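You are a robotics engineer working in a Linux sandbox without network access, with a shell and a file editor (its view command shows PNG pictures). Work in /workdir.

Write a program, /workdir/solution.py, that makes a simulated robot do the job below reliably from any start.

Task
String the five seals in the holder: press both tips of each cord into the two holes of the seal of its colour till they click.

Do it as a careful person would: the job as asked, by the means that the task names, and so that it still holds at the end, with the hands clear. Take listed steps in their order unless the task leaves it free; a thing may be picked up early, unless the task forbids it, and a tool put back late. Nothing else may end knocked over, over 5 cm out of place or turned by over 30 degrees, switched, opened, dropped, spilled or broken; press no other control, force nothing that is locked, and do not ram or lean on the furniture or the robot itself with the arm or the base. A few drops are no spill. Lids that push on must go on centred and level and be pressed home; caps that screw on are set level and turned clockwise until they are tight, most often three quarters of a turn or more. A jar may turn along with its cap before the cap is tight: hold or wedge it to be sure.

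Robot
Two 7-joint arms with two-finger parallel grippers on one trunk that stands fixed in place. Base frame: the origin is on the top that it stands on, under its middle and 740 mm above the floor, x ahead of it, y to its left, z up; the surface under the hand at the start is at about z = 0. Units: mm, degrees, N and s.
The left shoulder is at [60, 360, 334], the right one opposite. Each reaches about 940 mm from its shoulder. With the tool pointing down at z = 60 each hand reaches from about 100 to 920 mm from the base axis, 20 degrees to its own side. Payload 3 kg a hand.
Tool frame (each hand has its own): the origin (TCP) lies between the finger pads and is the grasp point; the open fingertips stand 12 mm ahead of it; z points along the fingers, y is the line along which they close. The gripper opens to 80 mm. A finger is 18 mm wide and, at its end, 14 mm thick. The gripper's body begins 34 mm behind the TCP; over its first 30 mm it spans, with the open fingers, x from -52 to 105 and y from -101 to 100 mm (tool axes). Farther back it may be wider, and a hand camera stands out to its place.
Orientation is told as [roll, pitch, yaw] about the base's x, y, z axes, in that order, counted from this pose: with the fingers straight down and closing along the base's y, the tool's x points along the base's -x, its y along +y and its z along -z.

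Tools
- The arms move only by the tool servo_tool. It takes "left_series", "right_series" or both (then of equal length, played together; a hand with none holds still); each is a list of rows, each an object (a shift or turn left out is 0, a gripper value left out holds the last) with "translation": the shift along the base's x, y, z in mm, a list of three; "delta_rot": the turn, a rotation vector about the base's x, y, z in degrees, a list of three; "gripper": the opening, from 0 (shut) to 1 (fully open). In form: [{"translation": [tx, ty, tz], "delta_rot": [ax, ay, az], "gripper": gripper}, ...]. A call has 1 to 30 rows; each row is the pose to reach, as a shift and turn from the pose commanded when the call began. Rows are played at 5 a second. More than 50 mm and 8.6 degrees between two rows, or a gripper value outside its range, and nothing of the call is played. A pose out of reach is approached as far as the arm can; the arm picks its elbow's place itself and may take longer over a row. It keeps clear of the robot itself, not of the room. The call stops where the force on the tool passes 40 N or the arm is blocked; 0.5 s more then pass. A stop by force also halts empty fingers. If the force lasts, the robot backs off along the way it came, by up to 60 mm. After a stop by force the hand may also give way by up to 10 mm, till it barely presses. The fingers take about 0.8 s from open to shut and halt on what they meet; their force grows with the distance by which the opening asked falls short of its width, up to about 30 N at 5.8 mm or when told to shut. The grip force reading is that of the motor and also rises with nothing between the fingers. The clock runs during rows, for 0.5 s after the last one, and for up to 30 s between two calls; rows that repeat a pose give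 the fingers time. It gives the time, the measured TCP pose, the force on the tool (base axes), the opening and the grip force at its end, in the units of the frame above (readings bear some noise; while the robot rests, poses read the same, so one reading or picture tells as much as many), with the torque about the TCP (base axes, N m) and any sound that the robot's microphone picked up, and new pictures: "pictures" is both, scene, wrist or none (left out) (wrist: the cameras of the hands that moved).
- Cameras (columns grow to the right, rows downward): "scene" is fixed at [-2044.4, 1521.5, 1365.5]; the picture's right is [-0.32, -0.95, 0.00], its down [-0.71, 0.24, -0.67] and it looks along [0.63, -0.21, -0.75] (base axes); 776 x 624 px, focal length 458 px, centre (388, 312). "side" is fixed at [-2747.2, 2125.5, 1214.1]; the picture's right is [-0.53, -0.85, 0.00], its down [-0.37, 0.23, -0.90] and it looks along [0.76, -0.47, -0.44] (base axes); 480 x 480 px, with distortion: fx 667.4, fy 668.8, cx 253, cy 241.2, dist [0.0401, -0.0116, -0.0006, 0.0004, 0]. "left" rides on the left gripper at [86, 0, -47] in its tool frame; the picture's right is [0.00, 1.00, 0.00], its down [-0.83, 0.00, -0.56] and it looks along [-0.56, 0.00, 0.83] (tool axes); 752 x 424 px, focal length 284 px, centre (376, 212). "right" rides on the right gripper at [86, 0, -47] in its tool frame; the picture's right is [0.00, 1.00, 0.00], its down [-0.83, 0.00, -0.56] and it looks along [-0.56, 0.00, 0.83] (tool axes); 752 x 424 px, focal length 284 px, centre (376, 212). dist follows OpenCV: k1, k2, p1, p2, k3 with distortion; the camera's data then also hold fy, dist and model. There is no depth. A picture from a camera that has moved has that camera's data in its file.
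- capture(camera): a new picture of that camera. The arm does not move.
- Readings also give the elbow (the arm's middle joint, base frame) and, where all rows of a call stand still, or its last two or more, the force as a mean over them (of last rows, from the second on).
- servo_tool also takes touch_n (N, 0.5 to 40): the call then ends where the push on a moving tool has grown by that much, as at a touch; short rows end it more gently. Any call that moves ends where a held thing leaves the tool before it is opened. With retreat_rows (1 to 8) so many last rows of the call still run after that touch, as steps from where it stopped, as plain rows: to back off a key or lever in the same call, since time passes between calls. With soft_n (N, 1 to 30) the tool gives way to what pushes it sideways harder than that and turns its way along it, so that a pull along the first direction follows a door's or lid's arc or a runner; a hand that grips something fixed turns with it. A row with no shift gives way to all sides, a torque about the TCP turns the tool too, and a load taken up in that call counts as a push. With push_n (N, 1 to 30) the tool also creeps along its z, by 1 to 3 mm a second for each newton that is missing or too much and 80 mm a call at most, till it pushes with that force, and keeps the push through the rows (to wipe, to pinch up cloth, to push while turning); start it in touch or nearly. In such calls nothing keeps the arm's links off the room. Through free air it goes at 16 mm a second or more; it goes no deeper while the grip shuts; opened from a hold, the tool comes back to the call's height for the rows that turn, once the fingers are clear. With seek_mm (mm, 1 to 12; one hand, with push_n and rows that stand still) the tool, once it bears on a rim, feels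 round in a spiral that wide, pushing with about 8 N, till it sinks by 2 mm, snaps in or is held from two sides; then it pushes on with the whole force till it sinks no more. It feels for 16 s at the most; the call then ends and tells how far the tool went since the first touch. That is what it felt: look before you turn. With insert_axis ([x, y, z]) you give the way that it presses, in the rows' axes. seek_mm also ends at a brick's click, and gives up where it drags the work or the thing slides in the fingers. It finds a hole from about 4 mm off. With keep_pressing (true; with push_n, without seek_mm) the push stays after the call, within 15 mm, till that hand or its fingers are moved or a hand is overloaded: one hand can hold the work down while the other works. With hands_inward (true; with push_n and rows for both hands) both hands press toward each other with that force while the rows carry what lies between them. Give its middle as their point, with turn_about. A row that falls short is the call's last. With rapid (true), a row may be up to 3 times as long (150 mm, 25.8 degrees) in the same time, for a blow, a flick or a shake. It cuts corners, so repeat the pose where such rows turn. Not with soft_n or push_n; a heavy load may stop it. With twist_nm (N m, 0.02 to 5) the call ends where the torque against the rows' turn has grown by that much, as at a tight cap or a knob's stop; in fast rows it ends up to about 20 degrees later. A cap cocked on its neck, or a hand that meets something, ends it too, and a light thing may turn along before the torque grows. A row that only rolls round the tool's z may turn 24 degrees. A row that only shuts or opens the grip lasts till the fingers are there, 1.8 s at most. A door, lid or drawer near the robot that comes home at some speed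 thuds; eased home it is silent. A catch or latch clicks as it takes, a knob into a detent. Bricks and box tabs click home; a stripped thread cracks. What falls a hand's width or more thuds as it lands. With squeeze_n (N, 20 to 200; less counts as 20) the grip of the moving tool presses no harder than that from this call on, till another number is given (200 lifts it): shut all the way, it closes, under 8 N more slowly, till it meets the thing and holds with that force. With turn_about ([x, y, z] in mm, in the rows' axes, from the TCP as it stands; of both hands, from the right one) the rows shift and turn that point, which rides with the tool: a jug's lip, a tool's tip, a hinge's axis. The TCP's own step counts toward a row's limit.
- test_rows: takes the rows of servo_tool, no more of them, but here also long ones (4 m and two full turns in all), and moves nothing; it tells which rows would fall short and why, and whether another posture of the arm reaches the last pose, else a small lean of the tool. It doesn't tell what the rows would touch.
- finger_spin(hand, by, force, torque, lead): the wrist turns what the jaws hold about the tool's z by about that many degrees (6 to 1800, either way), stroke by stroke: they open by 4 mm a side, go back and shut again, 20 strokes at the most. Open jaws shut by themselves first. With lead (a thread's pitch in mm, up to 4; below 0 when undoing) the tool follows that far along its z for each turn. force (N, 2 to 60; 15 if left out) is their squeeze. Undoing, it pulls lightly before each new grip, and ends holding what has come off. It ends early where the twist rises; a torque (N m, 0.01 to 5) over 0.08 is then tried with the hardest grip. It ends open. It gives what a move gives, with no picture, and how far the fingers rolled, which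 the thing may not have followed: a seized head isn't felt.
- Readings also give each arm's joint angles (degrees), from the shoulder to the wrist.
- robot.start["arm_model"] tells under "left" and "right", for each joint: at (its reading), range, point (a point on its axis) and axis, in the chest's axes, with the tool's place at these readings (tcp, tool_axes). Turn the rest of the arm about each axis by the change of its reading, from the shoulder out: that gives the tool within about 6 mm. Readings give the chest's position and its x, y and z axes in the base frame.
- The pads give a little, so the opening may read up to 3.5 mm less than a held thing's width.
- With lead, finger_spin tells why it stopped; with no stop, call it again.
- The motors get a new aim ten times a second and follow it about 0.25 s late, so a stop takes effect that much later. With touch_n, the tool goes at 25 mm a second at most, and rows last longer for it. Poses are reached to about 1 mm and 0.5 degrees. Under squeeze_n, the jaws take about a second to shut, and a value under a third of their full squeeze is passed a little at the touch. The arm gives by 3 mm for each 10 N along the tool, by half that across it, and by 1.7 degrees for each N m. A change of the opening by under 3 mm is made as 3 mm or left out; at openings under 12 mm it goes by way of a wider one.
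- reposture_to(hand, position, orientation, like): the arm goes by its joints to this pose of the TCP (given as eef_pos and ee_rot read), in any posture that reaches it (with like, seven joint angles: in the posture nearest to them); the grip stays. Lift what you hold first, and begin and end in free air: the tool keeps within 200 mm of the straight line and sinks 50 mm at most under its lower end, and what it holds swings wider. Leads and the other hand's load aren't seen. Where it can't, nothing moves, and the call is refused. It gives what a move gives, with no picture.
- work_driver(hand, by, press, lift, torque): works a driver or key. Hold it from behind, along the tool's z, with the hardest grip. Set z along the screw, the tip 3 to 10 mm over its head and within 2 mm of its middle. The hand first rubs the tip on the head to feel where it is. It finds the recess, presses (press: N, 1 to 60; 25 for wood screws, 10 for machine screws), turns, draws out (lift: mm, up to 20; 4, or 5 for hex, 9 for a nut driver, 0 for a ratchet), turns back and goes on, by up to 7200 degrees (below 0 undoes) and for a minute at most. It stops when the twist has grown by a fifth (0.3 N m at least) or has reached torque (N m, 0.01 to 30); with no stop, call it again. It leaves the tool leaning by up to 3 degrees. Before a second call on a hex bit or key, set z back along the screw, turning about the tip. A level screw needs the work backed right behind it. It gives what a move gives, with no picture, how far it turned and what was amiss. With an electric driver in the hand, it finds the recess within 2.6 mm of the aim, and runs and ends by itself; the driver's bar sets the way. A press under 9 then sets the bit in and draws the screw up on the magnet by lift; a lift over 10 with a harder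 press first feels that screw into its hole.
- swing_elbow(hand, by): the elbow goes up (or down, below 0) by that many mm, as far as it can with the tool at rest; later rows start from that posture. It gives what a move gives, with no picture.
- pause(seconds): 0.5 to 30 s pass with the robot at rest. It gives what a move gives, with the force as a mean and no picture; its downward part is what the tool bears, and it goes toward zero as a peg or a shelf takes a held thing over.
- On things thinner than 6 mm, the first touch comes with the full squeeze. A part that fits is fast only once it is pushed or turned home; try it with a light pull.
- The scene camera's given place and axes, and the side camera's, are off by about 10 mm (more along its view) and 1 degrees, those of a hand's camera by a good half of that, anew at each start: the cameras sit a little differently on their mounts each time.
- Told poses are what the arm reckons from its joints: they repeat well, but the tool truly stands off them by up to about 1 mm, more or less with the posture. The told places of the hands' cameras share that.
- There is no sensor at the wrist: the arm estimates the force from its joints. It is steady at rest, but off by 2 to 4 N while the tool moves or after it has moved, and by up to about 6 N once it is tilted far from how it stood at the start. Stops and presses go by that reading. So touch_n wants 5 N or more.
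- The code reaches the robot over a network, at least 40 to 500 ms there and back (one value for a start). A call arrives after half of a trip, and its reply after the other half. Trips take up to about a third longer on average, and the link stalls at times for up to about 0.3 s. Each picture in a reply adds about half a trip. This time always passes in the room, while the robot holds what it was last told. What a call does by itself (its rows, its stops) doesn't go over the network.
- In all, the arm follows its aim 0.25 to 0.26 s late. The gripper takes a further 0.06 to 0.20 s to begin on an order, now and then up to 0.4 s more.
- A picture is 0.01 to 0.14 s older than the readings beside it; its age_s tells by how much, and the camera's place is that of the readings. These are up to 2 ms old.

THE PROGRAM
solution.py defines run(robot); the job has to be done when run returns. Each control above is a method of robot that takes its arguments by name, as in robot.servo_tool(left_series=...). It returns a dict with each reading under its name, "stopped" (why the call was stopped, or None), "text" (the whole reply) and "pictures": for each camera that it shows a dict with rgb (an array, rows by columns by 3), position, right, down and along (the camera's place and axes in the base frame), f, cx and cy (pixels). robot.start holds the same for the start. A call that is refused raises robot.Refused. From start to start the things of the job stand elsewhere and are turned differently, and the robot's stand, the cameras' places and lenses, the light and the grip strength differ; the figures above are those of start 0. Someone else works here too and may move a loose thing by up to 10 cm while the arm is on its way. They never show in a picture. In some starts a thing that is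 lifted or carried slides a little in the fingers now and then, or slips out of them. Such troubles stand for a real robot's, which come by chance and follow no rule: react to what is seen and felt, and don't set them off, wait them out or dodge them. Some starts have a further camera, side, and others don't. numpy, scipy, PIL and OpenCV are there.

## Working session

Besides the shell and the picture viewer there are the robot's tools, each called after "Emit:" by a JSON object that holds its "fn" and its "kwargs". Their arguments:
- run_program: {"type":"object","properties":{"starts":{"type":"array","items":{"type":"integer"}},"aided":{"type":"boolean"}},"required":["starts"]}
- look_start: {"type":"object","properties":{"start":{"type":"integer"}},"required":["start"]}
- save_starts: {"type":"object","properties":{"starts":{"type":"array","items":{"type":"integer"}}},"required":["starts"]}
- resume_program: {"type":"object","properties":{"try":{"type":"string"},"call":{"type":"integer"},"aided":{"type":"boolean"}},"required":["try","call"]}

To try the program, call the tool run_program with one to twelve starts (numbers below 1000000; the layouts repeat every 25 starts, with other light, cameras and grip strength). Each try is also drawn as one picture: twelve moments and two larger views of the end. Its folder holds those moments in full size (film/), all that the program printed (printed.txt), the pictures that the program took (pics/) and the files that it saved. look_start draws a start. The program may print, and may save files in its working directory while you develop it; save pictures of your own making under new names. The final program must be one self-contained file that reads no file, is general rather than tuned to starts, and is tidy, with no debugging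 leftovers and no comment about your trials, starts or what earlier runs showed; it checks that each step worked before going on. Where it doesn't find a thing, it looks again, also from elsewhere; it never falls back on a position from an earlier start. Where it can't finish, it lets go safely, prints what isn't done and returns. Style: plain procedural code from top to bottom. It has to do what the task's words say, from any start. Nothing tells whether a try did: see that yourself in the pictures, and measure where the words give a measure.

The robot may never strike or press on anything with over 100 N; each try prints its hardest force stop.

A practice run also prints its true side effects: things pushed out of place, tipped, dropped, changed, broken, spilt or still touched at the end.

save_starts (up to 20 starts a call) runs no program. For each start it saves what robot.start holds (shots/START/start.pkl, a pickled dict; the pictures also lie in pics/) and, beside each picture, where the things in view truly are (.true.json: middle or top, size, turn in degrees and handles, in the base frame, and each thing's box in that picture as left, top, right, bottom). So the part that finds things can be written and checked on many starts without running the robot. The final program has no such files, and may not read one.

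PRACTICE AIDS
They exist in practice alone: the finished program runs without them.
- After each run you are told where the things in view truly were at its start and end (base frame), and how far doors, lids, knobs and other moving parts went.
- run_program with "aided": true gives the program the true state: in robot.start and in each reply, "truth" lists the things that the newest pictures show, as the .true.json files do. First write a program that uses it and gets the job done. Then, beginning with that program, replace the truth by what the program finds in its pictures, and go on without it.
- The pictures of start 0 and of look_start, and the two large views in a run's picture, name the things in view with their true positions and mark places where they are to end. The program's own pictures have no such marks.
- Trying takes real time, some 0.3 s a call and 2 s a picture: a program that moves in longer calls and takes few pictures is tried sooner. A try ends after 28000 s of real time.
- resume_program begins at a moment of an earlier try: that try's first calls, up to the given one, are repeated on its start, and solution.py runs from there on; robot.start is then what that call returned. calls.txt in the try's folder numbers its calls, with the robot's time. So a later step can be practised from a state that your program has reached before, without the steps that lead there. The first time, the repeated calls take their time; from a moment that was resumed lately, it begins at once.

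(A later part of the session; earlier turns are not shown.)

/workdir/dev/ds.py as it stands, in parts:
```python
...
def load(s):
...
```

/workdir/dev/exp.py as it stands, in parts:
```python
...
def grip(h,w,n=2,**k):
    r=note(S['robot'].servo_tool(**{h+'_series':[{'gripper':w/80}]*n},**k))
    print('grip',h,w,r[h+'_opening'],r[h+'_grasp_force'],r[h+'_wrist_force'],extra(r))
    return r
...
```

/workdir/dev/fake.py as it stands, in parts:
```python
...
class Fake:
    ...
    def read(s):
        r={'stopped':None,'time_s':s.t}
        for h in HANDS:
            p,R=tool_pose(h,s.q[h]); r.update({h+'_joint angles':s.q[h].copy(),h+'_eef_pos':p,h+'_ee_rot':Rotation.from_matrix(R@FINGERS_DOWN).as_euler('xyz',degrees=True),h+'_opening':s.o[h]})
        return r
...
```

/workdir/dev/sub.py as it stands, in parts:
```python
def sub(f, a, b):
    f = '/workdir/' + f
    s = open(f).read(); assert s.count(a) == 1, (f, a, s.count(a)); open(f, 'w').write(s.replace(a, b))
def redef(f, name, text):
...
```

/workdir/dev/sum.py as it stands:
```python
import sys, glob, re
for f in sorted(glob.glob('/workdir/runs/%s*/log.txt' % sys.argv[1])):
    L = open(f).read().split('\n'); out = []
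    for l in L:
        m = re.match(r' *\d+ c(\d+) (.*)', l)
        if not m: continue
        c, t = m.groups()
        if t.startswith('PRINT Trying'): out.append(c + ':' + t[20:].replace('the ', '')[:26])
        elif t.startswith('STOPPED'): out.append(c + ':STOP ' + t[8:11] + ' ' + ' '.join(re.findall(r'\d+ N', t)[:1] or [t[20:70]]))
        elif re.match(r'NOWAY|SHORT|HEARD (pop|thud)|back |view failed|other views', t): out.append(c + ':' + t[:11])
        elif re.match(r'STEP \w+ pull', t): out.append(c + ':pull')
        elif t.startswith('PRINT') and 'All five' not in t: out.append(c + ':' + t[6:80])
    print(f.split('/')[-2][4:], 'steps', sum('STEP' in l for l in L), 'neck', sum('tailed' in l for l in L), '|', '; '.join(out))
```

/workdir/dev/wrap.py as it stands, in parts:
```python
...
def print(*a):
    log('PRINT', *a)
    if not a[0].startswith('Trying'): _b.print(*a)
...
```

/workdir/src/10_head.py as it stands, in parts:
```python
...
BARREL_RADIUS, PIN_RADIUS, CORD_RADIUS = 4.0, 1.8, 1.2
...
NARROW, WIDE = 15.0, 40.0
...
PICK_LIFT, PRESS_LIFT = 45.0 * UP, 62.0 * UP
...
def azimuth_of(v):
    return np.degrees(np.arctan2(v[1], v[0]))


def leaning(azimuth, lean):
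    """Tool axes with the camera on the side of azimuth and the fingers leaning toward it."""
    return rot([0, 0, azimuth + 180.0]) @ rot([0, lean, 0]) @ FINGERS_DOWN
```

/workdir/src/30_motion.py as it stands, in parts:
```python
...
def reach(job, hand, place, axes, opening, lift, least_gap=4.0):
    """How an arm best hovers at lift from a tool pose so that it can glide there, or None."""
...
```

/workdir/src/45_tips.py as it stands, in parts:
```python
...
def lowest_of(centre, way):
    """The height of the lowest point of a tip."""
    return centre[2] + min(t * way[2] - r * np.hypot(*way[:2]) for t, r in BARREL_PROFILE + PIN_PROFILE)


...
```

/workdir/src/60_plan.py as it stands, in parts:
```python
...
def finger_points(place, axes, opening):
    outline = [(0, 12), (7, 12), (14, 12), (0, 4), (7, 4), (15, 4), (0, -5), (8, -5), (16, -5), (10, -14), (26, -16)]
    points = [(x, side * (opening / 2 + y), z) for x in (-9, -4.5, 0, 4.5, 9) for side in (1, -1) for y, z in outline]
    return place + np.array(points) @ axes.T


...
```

```bash
cd /workdir && cat > /tmp/e5.py <<'EOF'
exec(open('/workdir/dev/sub.py').read())
redef('src/60_plan.py','plan_laying','''
def plan_laying(job, hand, held, grip, spots):
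    """How best to lay a held tip on one of some spots, askew if need be, or None.

    The tip comes in pin first, so that the cord trails behind it."""
    best = None
    for askew, spot in [*product([0], spots), *product((45, -45, 90, -90, 140, -140), spots[::7])]:
        cost = spot.cost - spots[0].cost + 20 * bool(askew) + abs(askew) / 20
        if best and cost >= best.cost:
            break
        axes = leaning(azimuth_of(spot.way) + grip.flip + askew, grip.lean)
        place = spot.centre - axes @ held.centre
        lowest = min(finger_points(place, axes, NARROW)[:, 2].min() - 0.6, lowest_of(spot.centre, axes @ held.way))
        place[2] += spot.centre[2] - BARREL_RADIUS - lowest
        plan = reach(job, hand, place, axes, NARROW, PICK_LIFT - 35 * spot.way) or reach(job, hand, place, axes, NARROW, PICK_LIFT)
        if plan:
            plan.spot, plan.cost = spot, cost + max(20 - plan.merit, 0) / 3
            if not best or plan.cost < best.cost:
                best = plan
    return best
''')
EOF
python3 /tmp/e5.py; dev/build.sh; python3 - <<'EOF'
import pickle,glob,re
import numpy as np
num=lambda f:int(re.findall(r'shot(\d+)',f)[0])
for d in sorted(glob.glob('/workdir/runs/02[23678]*')):
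    first={}; out={}
    for f in sorted(glob.glob(d+'/shot*.pkl'),key=num):
        for t in pickle.load(open(f,'rb'))['truth']:
            n=t['name']
            if n.endswith('tip') or (n.endswith(' cord') and num(f)>45): continue
            first.setdefault(n,t['centre'])
            m=np.linalg.norm(np.subtract(t['centre'],first[n]))
            if m>5: out.setdefault(n,(num(f),round(m)))
    if out: print(d[-12:],out)
EOF
```

```text
1985 solution.py
023_start158 {'red seal': (166, 176)}
026_start183 {'blue seal': (926, 7)}
026_start188 {'white seal': (922, 173)}
028_start547 {'white seal': (1255, 88)}
```

Emit:
{"fn": "run_program", "kwargs": {"starts": [501,503,505,507,508,509,511,512,519,520,521,548], "aided": true}}

```text
start 501: the program ran to its end; ended at 1747 s after 1161 calls; force stops 0; side effects: none; picture: runs/029_start501/film.png
truly, at the start (base frame, mm): green cord cone middle [556.0, -570.0, 84.0], turned -90.0 degrees; seal chart middle [487.0, 49.0, 89.0], turned -66.0 degrees; white cord cone middle [506.0, -690.0, 84.0], turned -90.0 degrees; gold seal middle [271.0, 10.0, 31.0], turned -90.0 degrees; red seal middle [271.0, 90.0, 31.0], turned -90.0 degrees; blue seal middle [271.0, -70.0, 31.0], turned -90.0 degrees; white seal middle [271.0, -230.0, 31.0], turned -90.0 degrees
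truly, at the end (base frame, mm): red cord middle [294.0, 65.0, 70.0]; red cord tip middle [271.0, 100.0, 60.0], turned 78.0 degrees; red cord tip middle [271.0, 79.0, 61.0], turned 168.0 degrees; gold cord middle [273.0, -25.0, 68.0]; gold cord tip middle [271.0, 0.0, 60.0], turned 16.0 degrees; gold cord tip middle [271.0, 21.0, 60.0], turned -27.0 degrees; blue cord middle [244.0, -94.0, 62.0]; blue cord tip middle [271.0, -60.0, 60.0], turned -28.0 degrees; blue cord tip middle [271.0, -81.0, 61.0], turned -117.0 degrees; green cord middle [235.0, -153.0, 62.0]; green cord tip middle [271.0, -140.0, 60.0], turned -117.0 degrees; green cord tip middle [271.0, -161.0, 60.0], turned -163.0 degrees; white cord middle [273.0, -232.0, 64.0]; white cord tip middle [271.0, -219.0, 60.0], turned -145.0 degrees; white cord tip middle [271.0, -240.0, 60.0], turned -108.0 degrees; green cord cone middle [556.0, -570.0, 84.0], turned -90.0 degrees
All five seals are strung.

start 503: the program ran to its end; ended at 2013 s after 1380 calls; force stops 1, the hardest at 46 N; side effects: none; picture: runs/029_start503/film.png
truly, at the start (base frame, mm): red cord middle [132.0, -40.0, 2.0]; gold cord middle [47.0, 220.0, 2.0]; blue cord middle [70.0, -163.0, 2.0]; green cord middle [151.0, 143.0, 2.0]; white cord middle [95.0, 63.0, 2.0]; seal chart middle [443.0, 131.0, 89.0], turned -84.0 degrees; green seal middle [271.0, -50.0, 31.0], turned -90.0 degrees; white seal middle [271.0, -130.0, 31.0], turned -90.0 degrees; blue seal middle [271.0, 30.0, 31.0], turned -90.0 degrees; red seal middle [271.0, 190.0, 31.0], turned -90.0 degrees; box of seals middle [516.0, 600.0, 50.0], turned -85.0 degrees; gold seal middle [271.0, 110.0, 31.0], turned -90.0 degrees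; green cord cone middle [556.0, -470.0, 84.0], turned -90.0 degrees
truly, at the end (base frame, mm): red cord middle [248.0, 193.0, 60.0]; red cord tip middle [271.0, 179.0, 60.0], turned 63.0 degrees; red cord tip middle [271.0, 200.0, 60.0], turned -11.0 degrees; gold cord middle [292.0, 99.0, 50.0]; gold cord tip middle [271.0, 117.0, 60.0], turned -90.0 degrees; gold cord tip middle [271.0, 96.0, 60.0], turned 162.0 degrees; blue cord middle [234.0, 35.0, 64.0]; blue cord tip middle [271.0, 20.0, 60.0], turned -146.0 degrees; blue cord tip middle [271.0, 40.0, 60.0], turned 169.0 degrees; green cord middle [303.0, -40.0, 57.0]; white cord middle [254.0, -102.0, 55.0]; green cord cone middle [556.0, -470.0, 84.0], turned -90.0 degrees; white cord cone middle [506.0, -590.0, 84.0], turned -90.0 degrees; box of seals middle [516.0, 600.0, 50.0], turned -85.0 degrees; seal chart middle [443.0, 131.0, 89.0], turned -84.0 degrees
All five seals are strung.

start 505: the program ran to its end; ended at 1261 s after 1007 calls; force stops 0; side effects: none; picture: runs/029_start505/film.png
truly, at the start (base frame, mm): seal chart middle [463.0, 23.0, 89.0], turned -117.0 degrees; gold seal middle [271.0, 110.0, 31.0], turned -90.0 degrees; white seal middle [271.0, -130.0, 31.0], turned -90.0 degrees; green seal middle [271.0, -50.0, 31.0], turned -90.0 degrees; box of seals middle [516.0, 600.0, 50.0], turned -85.0 degrees; blue seal middle [271.0, 30.0, 31.0], turned -90.0 degrees; green cord cone middle [556.0, -470.0, 84.0], turned -90.0 degrees
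truly, at the end (base frame, mm): red cord middle [240.0, 205.0, 70.0]; red cord tip middle [271.0, 180.0, 60.0], turned -73.0 degrees; red cord tip middle [271.0, 201.0, 60.0], turned -33.0 degrees; gold cord middle [247.0, 135.0, 56.0]; blue cord middle [259.0, 66.0, 66.0]; blue cord tip middle [271.0, 40.0, 60.0], turned -80.0 degrees; blue cord tip middle [271.0, 19.0, 60.0], turned 150.0 degrees; green cord middle [236.0, -65.0, 66.0]; green cord tip middle [271.0, -61.0, 60.0], turned 11.0 degrees; green cord tip middle [271.0, -40.0, 60.0], turned -154.0 degrees; white cord middle [243.0, -147.0, 60.0]; white cord tip middle [271.0, -120.0, 60.0], turned -160.0 degrees; white cord tip middle [271.0, -140.0, 60.0], turned -34.0 degrees; green cord cone middle [556.0, -470.0, 84.0], turned -90.0 degrees; white cord cone middle [506.0, -590.0, 84.0], turned -90.0 degrees; box of seals middle [516.0, 600.0, 50.0], turned -85.0 degrees
All five seals are strung.

start 507: the program ran to its end; ended at 1461 s after 1009 calls; force stops 0; side effects: none; picture: runs/029_start507/film.png
truly, at the start (base frame, mm): seal chart middle [406.0, 22.0, 89.0], turned -83.0 degrees; white seal middle [271.0, -230.0, 31.0], turned -90.0 degrees; green cord cone middle [556.0, -570.0, 84.0], turned -90.0 degrees; gold seal middle [271.0, 10.0, 31.0], turned -90.0 degrees; blue seal middle [271.0, -70.0, 31.0], turned -90.0 degrees; green seal middle [271.0, -150.0, 31.0], turned -90.0 degrees; white cord cone middle [506.0, -690.0, 84.0], turned -90.0 degrees
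truly, at the end (base frame, mm): red cord middle [240.0, 76.0, 56.0]; red cord tip middle [270.0, 100.0, 60.0], turned -100.0 degrees; gold cord middle [246.0, 28.0, 55.0]; gold cord tip middle [270.0, 21.0, 60.0], turned 110.0 degrees; gold cord tip middle [271.0, 0.0, 60.0], turned -27.0 degrees; blue cord middle [240.0, -52.0, 63.0]; blue cord tip middle [271.0, -80.0, 60.0], turned -72.0 degrees; green cord middle [293.0, -143.0, 50.0]; green cord tip middle [271.0, -161.0, 60.0], turned -57.0 degrees; green cord tip middle [271.0, -140.0, 60.0], turned -18.0 degrees; white cord middle [250.0, -226.0, 57.0]; white cord tip middle [271.0, -220.0, 60.0], turned -152.0 degrees; white cord tip middle [271.0, -241.0, 60.0], turned -18.0 degrees; green cord cone middle [556.0, -570.0, 84.0], turned -90.0 degrees; box of seals middle [516.0, 500.0, 50.0], turned -85.0 degrees; white cord cone middle [506.0, -690.0, 84.0], turned -90.0 degrees
All five seals are strung.

start 508: the program ran to its end; ended at 1375 s after 981 calls; force stops 0; side effects: none; picture: runs/029_start508/film.png
truly, at the start (base frame, mm): red cord middle [113.0, -65.0, 2.0]; red cord tip middle [173.0, -26.0, 4.0], turned -73.0 degrees; red cord tip middle [184.0, -63.0, 4.0], turned -73.0 degrees; gold cord middle [30.0, 174.0, 2.0]; gold cord tip middle [98.0, 193.0, 4.0], turned -90.0 degrees; gold cord tip middle [98.0, 154.0, 4.0], turned -90.0 degrees; blue cord middle [72.0, -183.0, 2.0]; blue cord tip middle [121.0, -131.0, 4.0], turned -59.0 degrees; blue cord tip middle [141.0, -165.0, 4.0], turned -59.0 degrees; green cord middle [86.0, 107.0, 2.0]; green cord tip middle [156.0, 114.0, 4.0], turned -100.0 degrees; green cord tip middle [150.0, 76.0, 4.0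], turned -100.0 degrees; white cord middle [145.0, 30.0, 2.0]; white cord tip middle [210.0, 60.0, 4.0], turned -81.0 degrees; white cord tip middle [216.0, 22.0, 4.0], turned -81.0 degrees; box of seals middle [516.0, 600.0, 50.0], turned -85.0 degrees
truly, at the end (base frame, mm): red cord middle [287.0, 221.0, 61.0]; red cord tip middle [271.0, 179.0, 60.0], turned 116.0 degrees; red cord tip middle [271.0, 200.0, 60.0], turned 160.0 degrees; gold cord middle [242.0, 131.0, 65.0]; gold cord tip middle [271.0, 99.0, 60.0], turned 25.0 degrees; gold cord tip middle [271.0, 120.0, 60.0], turned 115.0 degrees; blue cord middle [237.0, 39.0, 69.0]; blue cord tip middle [271.0, 41.0, 60.0], turned 38.0 degrees; blue cord tip middle [271.0, 20.0, 61.0], turned 113.0 degrees; green cord middle [240.0, -46.0, 59.0]; green cord tip middle [271.0, -40.0, 60.0], turned 12.0 degrees; green cord tip middle [271.0, -61.0, 60.0], turned -77.0 degrees; white cord middle [243.0, -119.0, 60.0]; white cord tip middle [271.0, -141.0, 60.0], turned -153.0 degrees; white cord tip middle [271.0, -120.0, 60.0], turned -161.0 degrees; green cord cone middle [556.0, -470.0, 84.0], turned -90.0 degrees
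All five seals are strung.

start 509: the program ran to its end; ended at 1516 s after 1064 calls; force stops 0; side effects: none; picture: runs/029_start509/film.png
truly, at the start (base frame, mm): blue cord middle [98.0, -157.0, 2.0]; seal chart middle [489.0, -19.0, 89.0], turned -86.0 degrees; green seal middle [271.0, -50.0, 31.0], turned -90.0 degrees; white seal middle [271.0, -130.0, 31.0], turned -90.0 degrees; blue seal middle [271.0, 30.0, 31.0], turned -90.0 degrees; box of seals middle [516.0, 600.0, 50.0], turned -85.0 degrees; red seal middle [271.0, 190.0, 31.0], turned -90.0 degrees
truly, at the end (base frame, mm): red cord middle [280.0, 224.0, 62.0]; red cord tip middle [271.0, 180.0, 60.0], turned 121.0 degrees; red cord tip middle [271.0, 201.0, 60.0], turned 113.0 degrees; gold cord middle [254.0, 140.0, 62.0]; gold cord tip middle [271.0, 99.0, 60.0], turned 118.0 degrees; gold cord tip middle [271.0, 120.0, 60.0], turned -109.0 degrees; blue cord middle [253.0, 17.0, 55.0]; blue cord tip middle [271.0, 41.0, 60.0], turned -169.0 degrees; blue cord tip middle [271.0, 20.0, 60.0], turned 153.0 degrees; green cord middle [270.0, -38.0, 64.0]; green cord tip middle [271.0, -60.0, 60.0], turned 149.0 degrees; green cord tip middle [271.0, -39.0, 60.0], turned 63.0 degrees; white cord middle [248.0, -112.0, 60.0]; white cord tip middle [271.0, -120.0, 60.0], turned 17.0 degrees; white cord tip middle [271.0, -141.0, 60.0], turned -73.0 degrees; green cord cone middle [556.0, -470.0, 84.0], turned -90.0 degrees
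All five seals are strung.

start 511: the program ran to its end; ended at 1681 s after 1026 calls; force stops 0; side effects: none; picture: runs/029_start511/film.png
truly, at the start (base frame, mm): seal chart middle [443.0, 32.0, 89.0], turned -76.0 degrees; box of seals middle [516.0, 600.0, 50.0], turned -85.0 degrees; green seal middle [271.0, -50.0, 31.0], turned -90.0 degrees; green cord cone middle [556.0, -470.0, 84.0], turned -90.0 degrees; blue seal middle [271.0, 30.0, 31.0], turned -90.0 degrees
truly, at the end (base frame, mm): red cord middle [238.0, 189.0, 55.0]; red cord tip middle [271.0, 179.0, 60.0], turned 63.0 degrees; red cord tip middle [271.0, 200.0, 60.0], turned -3.0 degrees; gold cord middle [291.0, 137.0, 66.0]; gold cord tip middle [271.0, 99.0, 60.0], turned 155.0 degrees; blue cord middle [292.0, 26.0, 55.0]; blue cord tip middle [271.0, 41.0, 60.0], turned -153.0 degrees; blue cord tip middle [271.0, 20.0, 60.0], turned 117.0 degrees; green cord middle [299.0, -52.0, 62.0]; green cord tip middle [271.0, -61.0, 60.0], turned 34.0 degrees; green cord tip middle [271.0, -40.0, 60.0], turned -145.0 degrees; white cord middle [254.0, -101.0, 56.0]; white cord tip middle [271.0, -140.0, 60.0], turned 18.0 degrees; white cord tip middle [271.0, -119.0, 60.0], turned -162.0 degrees; green cord cone middle [556.0, -470.0, 84.0], turned -90.0 degrees; white cord cone middle [506.0, -590.0, 84.0], turned -90.0 degrees
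All five seals are strung.

start 512: the program ran to its end; ended at 1293 s after 991 calls; force stops 0; side effects: none; picture: runs/029_start512/film.png
truly, at the start (base frame, mm): red cord middle [125.0, -63.0, 2.0]; gold cord middle [139.0, 169.0, 2.0]; blue cord middle [48.0, -103.0, 2.0]; blue cord tip middle [119.0, -109.0, 4.0], turned -111.0 degrees; blue cord tip middle [106.0, -145.0, 4.0], turned -111.0 degrees; green cord middle [108.0, 84.0, 3.0]; white cord middle [129.0, 62.0, 4.0]; seal chart middle [479.0, 90.0, 89.0], turned -95.0 degrees; white seal middle [271.0, -130.0, 31.0], turned -90.0 degrees; box of seals middle [516.0, 600.0, 50.0], turned -85.0 degrees; green seal middle [271.0, -50.0, 31.0], turned -90.0 degrees; blue seal middle [271.0, 30.0, 31.0], turned -90.0 degrees; green cord cone middle [556.0, -470.0, 84.0], turned -90.0 degrees; red seal middle [271.0, 190.0, 31.0], turned -90.0 degrees; gold seal middle [271.0, 110.0, 31.0], turned -90.0 degrees
truly, at the end (base frame, mm): red cord middle [269.0, 217.0, 58.0]; red cord tip middle [271.0, 180.0, 60.0], turned -116.0 degrees; red cord tip middle [271.0, 201.0, 60.0], turned -170.0 degrees; gold cord middle [248.0, 122.0, 62.0]; gold cord tip middle [271.0, 99.0, 60.0], turned 163.0 degrees; blue cord middle [244.0, 43.0, 57.0]; blue cord tip middle [272.0, 19.0, 60.0], turned -103.0 degrees; blue cord tip middle [271.0, 40.0, 60.0], turned -55.0 degrees; green cord middle [246.0, -74.0, 64.0]; green cord tip middle [271.0, -60.0, 60.0], turned 106.0 degrees; green cord tip middle [271.0, -39.0, 60.0], turned 17.0 degrees; white cord middle [295.0, -111.0, 49.0]; white cord tip middle [271.0, -140.0, 60.0], turned -162.0 degrees; white cord tip middle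 [271.0, -119.0, 60.0], turned 63.0 degrees; green cord cone middle [556.0, -470.0, 84.0], turned -90.0 degrees; white cord cone middle [506.0, -590.0, 84.0], turned -90.0 degrees
All five seals are strung.

start 519: the program ran to its end; ended at 1719 s after 1129 calls; force stops 0; side effects: none; picture: runs/029_start519/film.png
truly, at the start (base frame, mm): red cord middle [143.0, -25.0, 2.0]; gold cord middle [123.0, 166.0, 2.0]; blue cord middle [85.0, -126.0, 2.0]; green cord middle [72.0, 107.0, 3.0]; white cord middle [100.0, 51.0, 2.0]; seal chart middle [492.0, -48.0, 89.0], turned -76.0 degrees; box of seals middle [516.0, 600.0, 50.0], turned -85.0 degrees; green seal middle [271.0, -50.0, 31.0], turned -90.0 degrees; white seal middle [271.0, -130.0, 31.0], turned -90.0 degrees; blue seal middle [271.0, 30.0, 31.0], turned -90.0 degrees; red seal middle [271.0, 190.0, 31.0], turned -90.0 degrees; gold seal middle [271.0, 110.0, 31.0], turned -90.0 degrees
truly, at the end (base frame, mm): red cord middle [287.0, 176.0, 49.0]; red cord tip middle [271.0, 201.0, 60.0], turned -120.0 degrees; red cord tip middle [271.0, 180.0, 60.0], turned 109.0 degrees; gold cord middle [249.0, 119.0, 59.0]; gold cord tip middle [271.0, 120.0, 60.0], turned 161.0 degrees; gold cord tip middle [271.0, 99.0, 60.0], turned 162.0 degrees; blue cord middle [271.0, 17.0, 65.0]; blue cord tip middle [271.0, 41.0, 60.0], turned 117.0 degrees; blue cord tip middle [271.0, 20.0, 60.0], turned -107.0 degrees; green cord middle [274.0, -46.0, 60.0]; green cord tip middle [272.0, -61.0, 60.0], turned 82.0 degrees; green cord tip middle [271.0, -40.0, 60.0], turned -51.0 degrees; white cord middle [294.0, -154.0, 64.0]; white cord tip middle [271.0, -120.0, 61.0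], turned 67.0 degrees; white cord tip middle [271.0, -141.0, 60.0], turned -117.0 degrees; green cord cone middle [556.0, -470.0, 84.0], turned -90.0 degrees
All five seals are strung.

start 520: the program ran to its end; ended at 1993 s after 1402 calls; force stops 0; side effects: none; picture: runs/029_start520/film.png
truly, at the start (base frame, mm): box of seals middle [516.0, 600.0, 50.0], turned -85.0 degrees; seal chart middle [483.0, 83.0, 89.0], turned -109.0 degrees; white seal middle [271.0, -130.0, 31.0], turned -90.0 degrees; green cord cone middle [556.0, -470.0, 84.0], turned -90.0 degrees
truly, at the end (base frame, mm): red cord middle [236.0, 184.0, 65.0]; red cord tip middle [271.0, 179.0, 60.0], turned 109.0 degrees; red cord tip middle [271.0, 200.0, 60.0], turned -32.0 degrees; gold cord middle [300.0, 125.0, 61.0]; gold cord tip middle [271.0, 120.0, 60.0], turned -63.0 degrees; gold cord tip middle [271.0, 99.0, 60.0], turned 27.0 degrees; blue cord middle [260.0, 35.0, 50.0]; blue cord tip middle [271.0, 19.0, 60.0], turned -124.0 degrees; blue cord tip middle [271.0, 41.0, 60.0], turned 146.0 degrees; green cord middle [256.0, -82.0, 60.0]; green cord tip middle [271.0, -60.0, 60.0], turned 65.0 degrees; green cord tip middle [271.0, -40.0, 60.0], turned 62.0 degrees; white cord middle [254.0, -105.0, 54.0]; white cord tip middle [271.0, -120.0, 60.0], turned -63.0 degrees; white cord tip middle [271.0, -141.0, 60.0], turned -64.0 degrees; green cord cone middle [556.0, -470.0, 84.0], turned -90.0 degrees
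All five seals are strung.

start 521: the program ran to its end; ended at 1391 s after 1022 calls; force stops 1, the hardest at 41 N; side effects: none; picture: runs/029_start521/film.png
truly, at the start (base frame, mm): red cord middle [282.0, 30.0, 26.0]; gold cord middle [31.0, 85.0, 2.0]; gold cord tip middle [90.0, 67.0, 4.0], turned -75.0 degrees; blue cord middle [132.0, -88.0, 2.0]; green cord middle [132.0, 122.0, 2.0]; white cord middle [113.0, 56.0, 2.0]; box of seals middle [516.0, 600.0, 50.0], turned -85.0 degrees; seal chart middle [497.0, 166.0, 89.0], turned -80.0 degrees; red seal middle [271.0, 190.0, 31.0], turned -90.0 degrees; green cord cone middle [556.0, -470.0, 84.0], turned -90.0 degrees; white seal middle [271.0, -130.0, 31.0], turned -90.0 degrees; green seal middle [271.0, -50.0, 31.0], turned -90.0 degrees
truly, at the end (base frame, mm): red cord middle [271.0, 222.0, 63.0]; red cord tip middle [271.0, 179.0, 60.0], turned -83.0 degrees; red cord tip middle [271.0, 201.0, 60.0], turned -79.0 degrees; gold cord middle [242.0, 91.0, 65.0]; gold cord tip middle [271.0, 100.0, 60.0], turned -73.0 degrees; gold cord tip middle [271.0, 121.0, 60.0], turned -25.0 degrees; blue cord middle [239.0, 40.0, 59.0]; blue cord tip middle [271.0, 19.0, 60.0], turned 74.0 degrees; green cord middle [236.0, -41.0, 69.0]; green cord tip middle [271.0, -39.0, 60.0], turned 55.0 degrees; green cord tip middle [271.0, -60.0, 60.0], turned -163.0 degrees; white cord middle [267.0, -95.0, 64.0]; white cord tip middle [271.0, -140.0, 60.0], turned 107.0 degrees; white cord tip middle [271.0, -119.0, 60.0], turned 108.0 degrees; green cord cone middle [556.0, -470.0, 84.0], turned -90.0 degrees; white cord cone middle [506.0, -590.0, 84.0], turned -90.0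 degrees
All five seals are strung.

start 548: the program ran to its end; ended at 1825 s after 1370 calls; force stops 1, the hardest at 42 N; side effects: none; picture: runs/029_start548/film.png
truly, at the start (base frame, mm): seal chart middle [452.0, 47.0, 89.0], turned -116.0 degrees; blue seal middle [271.0, 80.0, 31.0], turned -90.0 degrees; white seal middle [271.0, -80.0, 31.0], turned -90.0 degrees; gold seal middle [271.0, 160.0, 31.0], turned -90.0 degrees; box of seals middle [516.0, 650.0, 50.0], turned -85.0 degrees; red seal middle [271.0, 240.0, 31.0], turned -90.0 degrees
truly, at the end (base frame, mm): red cord middle [283.0, 249.0, 74.0]; red cord tip middle [271.0, 230.0, 60.0], turned -10.0 degrees; red cord tip middle [271.0, 251.0, 60.0], turned -155.0 degrees; gold cord middle [235.0, 166.0, 60.0]; gold cord tip middle [271.0, 170.0, 60.0], turned -13.0 degrees; gold cord tip middle [271.0, 149.0, 60.0], turned -107.0 degrees; blue cord middle [281.0, 68.0, 80.0]; blue cord tip middle [271.0, 91.0, 60.0], turned -125.0 degrees; blue cord tip middle [271.0, 69.0, 60.0], turned -163.0 degrees; green cord middle [236.0, -12.0, 62.0]; green cord tip middle [271.0, 11.0, 60.0], turned -65.0 degrees; green cord tip middle [271.0, -10.0, 60.0], turned -146.0 degrees; white cord middle [273.0, -30.0, 80.0]; white cord tip middle [271.0, -90.0, 61.0], turned -124.0 degrees; white cord tip middle [271.0, -69.0, 60.0], turned 28.0 degrees; white cord cone middle [506.0, -540.0, 84.0], turned -90.0 degrees
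All five seals are strung.
```

```bash
cd /workdir && ls && ls src dev && wc -l src/*.py && python3 dev/sum.py 029 2>&1 | tail -80
```

```text
__pycache__
dev
pics
runs
shots
solution.py
src
start0
dev:
aims.py
base.py
build.sh
col.py
data.py
drag.py
ds.py
exp.py
exp2.py
exp3.py
exp4.py
exp5.py
exp6.py
exp7.py
exp8.py
exp9.py
fake.py
fin.py
gapset.py
kin.py
layouts.pkl
lg.sh
mont.py
mounts_cam.pkl
mounts_eef.pkl
names.py
off.py
pic.py
probe.py
probes.py
seat.py
starts.pkl
sub.py
sum.py
tails.py
track.py
ways.py
wrap.py

src:
10_head.py
20_kin.py
30_motion.py
40_camera.py
45_tips.py
50_survey.py
60_plan.py
70_act.py
80_run.py
  104 src/10_head.py
  219 src/20_kin.py
  230 src/30_motion.py
  137 src/40_camera.py
  248 src/45_tips.py
  267 src/50_survey.py
  254 src/60_plan.py
  338 src/70_act.py
  129 src/80_run.py
 1926 total
start501 steps 29 neck 1 | 
start503 steps 31 neck 2 | 126:other views; 143:STOP ser 46 N; 894:HEARD pop; 895:HEARD thud; 935:a red tip is not in its ho; 1095:pull; 1260:a gold tip is not home.
start505 steps 25 neck 0 | 317:STOP rep  stopped (right hand): the held thing left the too; 317:arm was stopped on its way
start507 steps 24 neck 1 | 
start508 steps 24 neck 0 | 725:NOWAY right; 725:arm finds no way to its ne
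start509 steps 27 neck 0 | 214:other views; 489:other views
start511 steps 25 neck 0 | 236:something lies under finge
start512 steps 23 neck 0 | 369:other views
start519 steps 28 neck 0 | 
start520 steps 32 neck 0 | 45:NOWAY right; 45:arm finds no way to its ne; 414:something lies under finge; 1076:something lies under finge; 1105:fingers missed blue tip.; 1136:fingers missed blue tip.; 1152:pull
start521 steps 24 neck 0 | 82:STOP ser 41 N; 98:blue tip sits badly in fin
start548 steps 36 neck 1 | 309:other views; 455:something lies under finge; 779:pull; 1037:other views; 1050:HEARD thud; 1215:STOP ser 42 N
```

```bash
cd /workdir && cat dev/build.sh && cat dev/names.py && cat dev/fin.py && cat dev/sum.py
```

```text
#!/bin/bash
cd /workdir
if [ "$1" = final ]; then cat src/*.py | grep -v '#D$' > solution.py; else cat src/*.py dev/wrap.py $@ > solution.py; fi
python3 -m py_compile solution.py && wc -l solution.py
import ast, builtins, sys, symtable
src = open('/workdir/solution.py').read()
top = symtable.symtable(src, 's', 'exec')
defined = {s.get_name() for s in top.get_symbols() if s.is_assigned() or s.is_imported() or s.is_namespace()}
used = set(s.get_name() for s in top.get_symbols() if s.is_referenced())
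def walk(t):
    for s in t.get_symbols():
        if s.is_global() and s.is_referenced():
            used.add(s.get_name())
            if s.get_name() not in defined and not hasattr(builtins, s.get_name()): print('UNDEFINED', t.get_name(), s.get_name())
        if t is not top and s.is_local() and not s.is_referenced() and s.get_name() not in '_.0' and not any(s.get_name() in c.get_identifiers() for c in t.get_children()): print('unused local', t.get_name(), s.get_name())
    for c in t.get_children(): walk(c)
walk(top)
print('unused', sorted(defined - used - {'run'}))
import pickle,glob,re,sys
import numpy as np
# last truth of each hole over the final shots of a run
for d in sorted(glob.glob('/workdir/runs/%s*' % sys.argv[1])):
    fs=sorted(glob.glob(d+'/shot*.pkl'),key=lambda f:int(re.findall(r'shot(\d+)',f)[0]))
    seal={}; last={}
    for f in fs[-30:]:
        s=pickle.load(open(f,'rb'))
        for t in s['truth']:
            if t['name'].endswith(' seal'): seal[t['name'].split()[0]]=t['centre']
        for t in s['truth']:
            c=t['name'].split()[0]
            if t['name'].endswith('cord tip') and c in seal and abs(t['centre'][0]-seal[c][0])<5 and abs(t['centre'][1]-seal[c][1])<15:
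                last[c,t['centre'][1]>seal[c][1]]=t['centre'][2]
    snaps=open(d+'/log.txt').read().count('HEARD snap')
    print(d[-8:],len(last),'max z %.1f'%max(last.values()),'snaps',snaps)
import sys, glob, re
for f in sorted(glob.glob('/workdir/runs/%s*/log.txt' % sys.argv[1])):
    L = open(f).read().split('\n'); out = []
    for l in L:
        m = re.match(r' *\d+ c(\d+) (.*)', l)
        if not m: continue
        c, t = m.groups()
        if t.startswith('PRINT Trying'): out.append(c + ':' + t[20:].replace('the ', '')[:26])
        elif t.startswith('STOPPED'): out.append(c + ':STOP ' + t[8:11] + ' ' + ' '.join(re.findall(r'\d+ N', t)[:1] or [t[20:70]]))
        elif re.match(r'NOWAY|SHORT|HEARD (pop|thud)|back |view failed|other views', t): out.append(c + ':' + t[:11])
        elif re.match(r'STEP \w+ pull', t): out.append(c + ':pull')
        elif t.startswith('PRINT') and 'All five' not in t: out.append(c + ':' + t[6:80])
    print(f.split('/')[-2][4:], 'steps', sum('STEP' in l for l in L), 'neck', sum('tailed' in l for l in L), '|', '; '.join(out))
```

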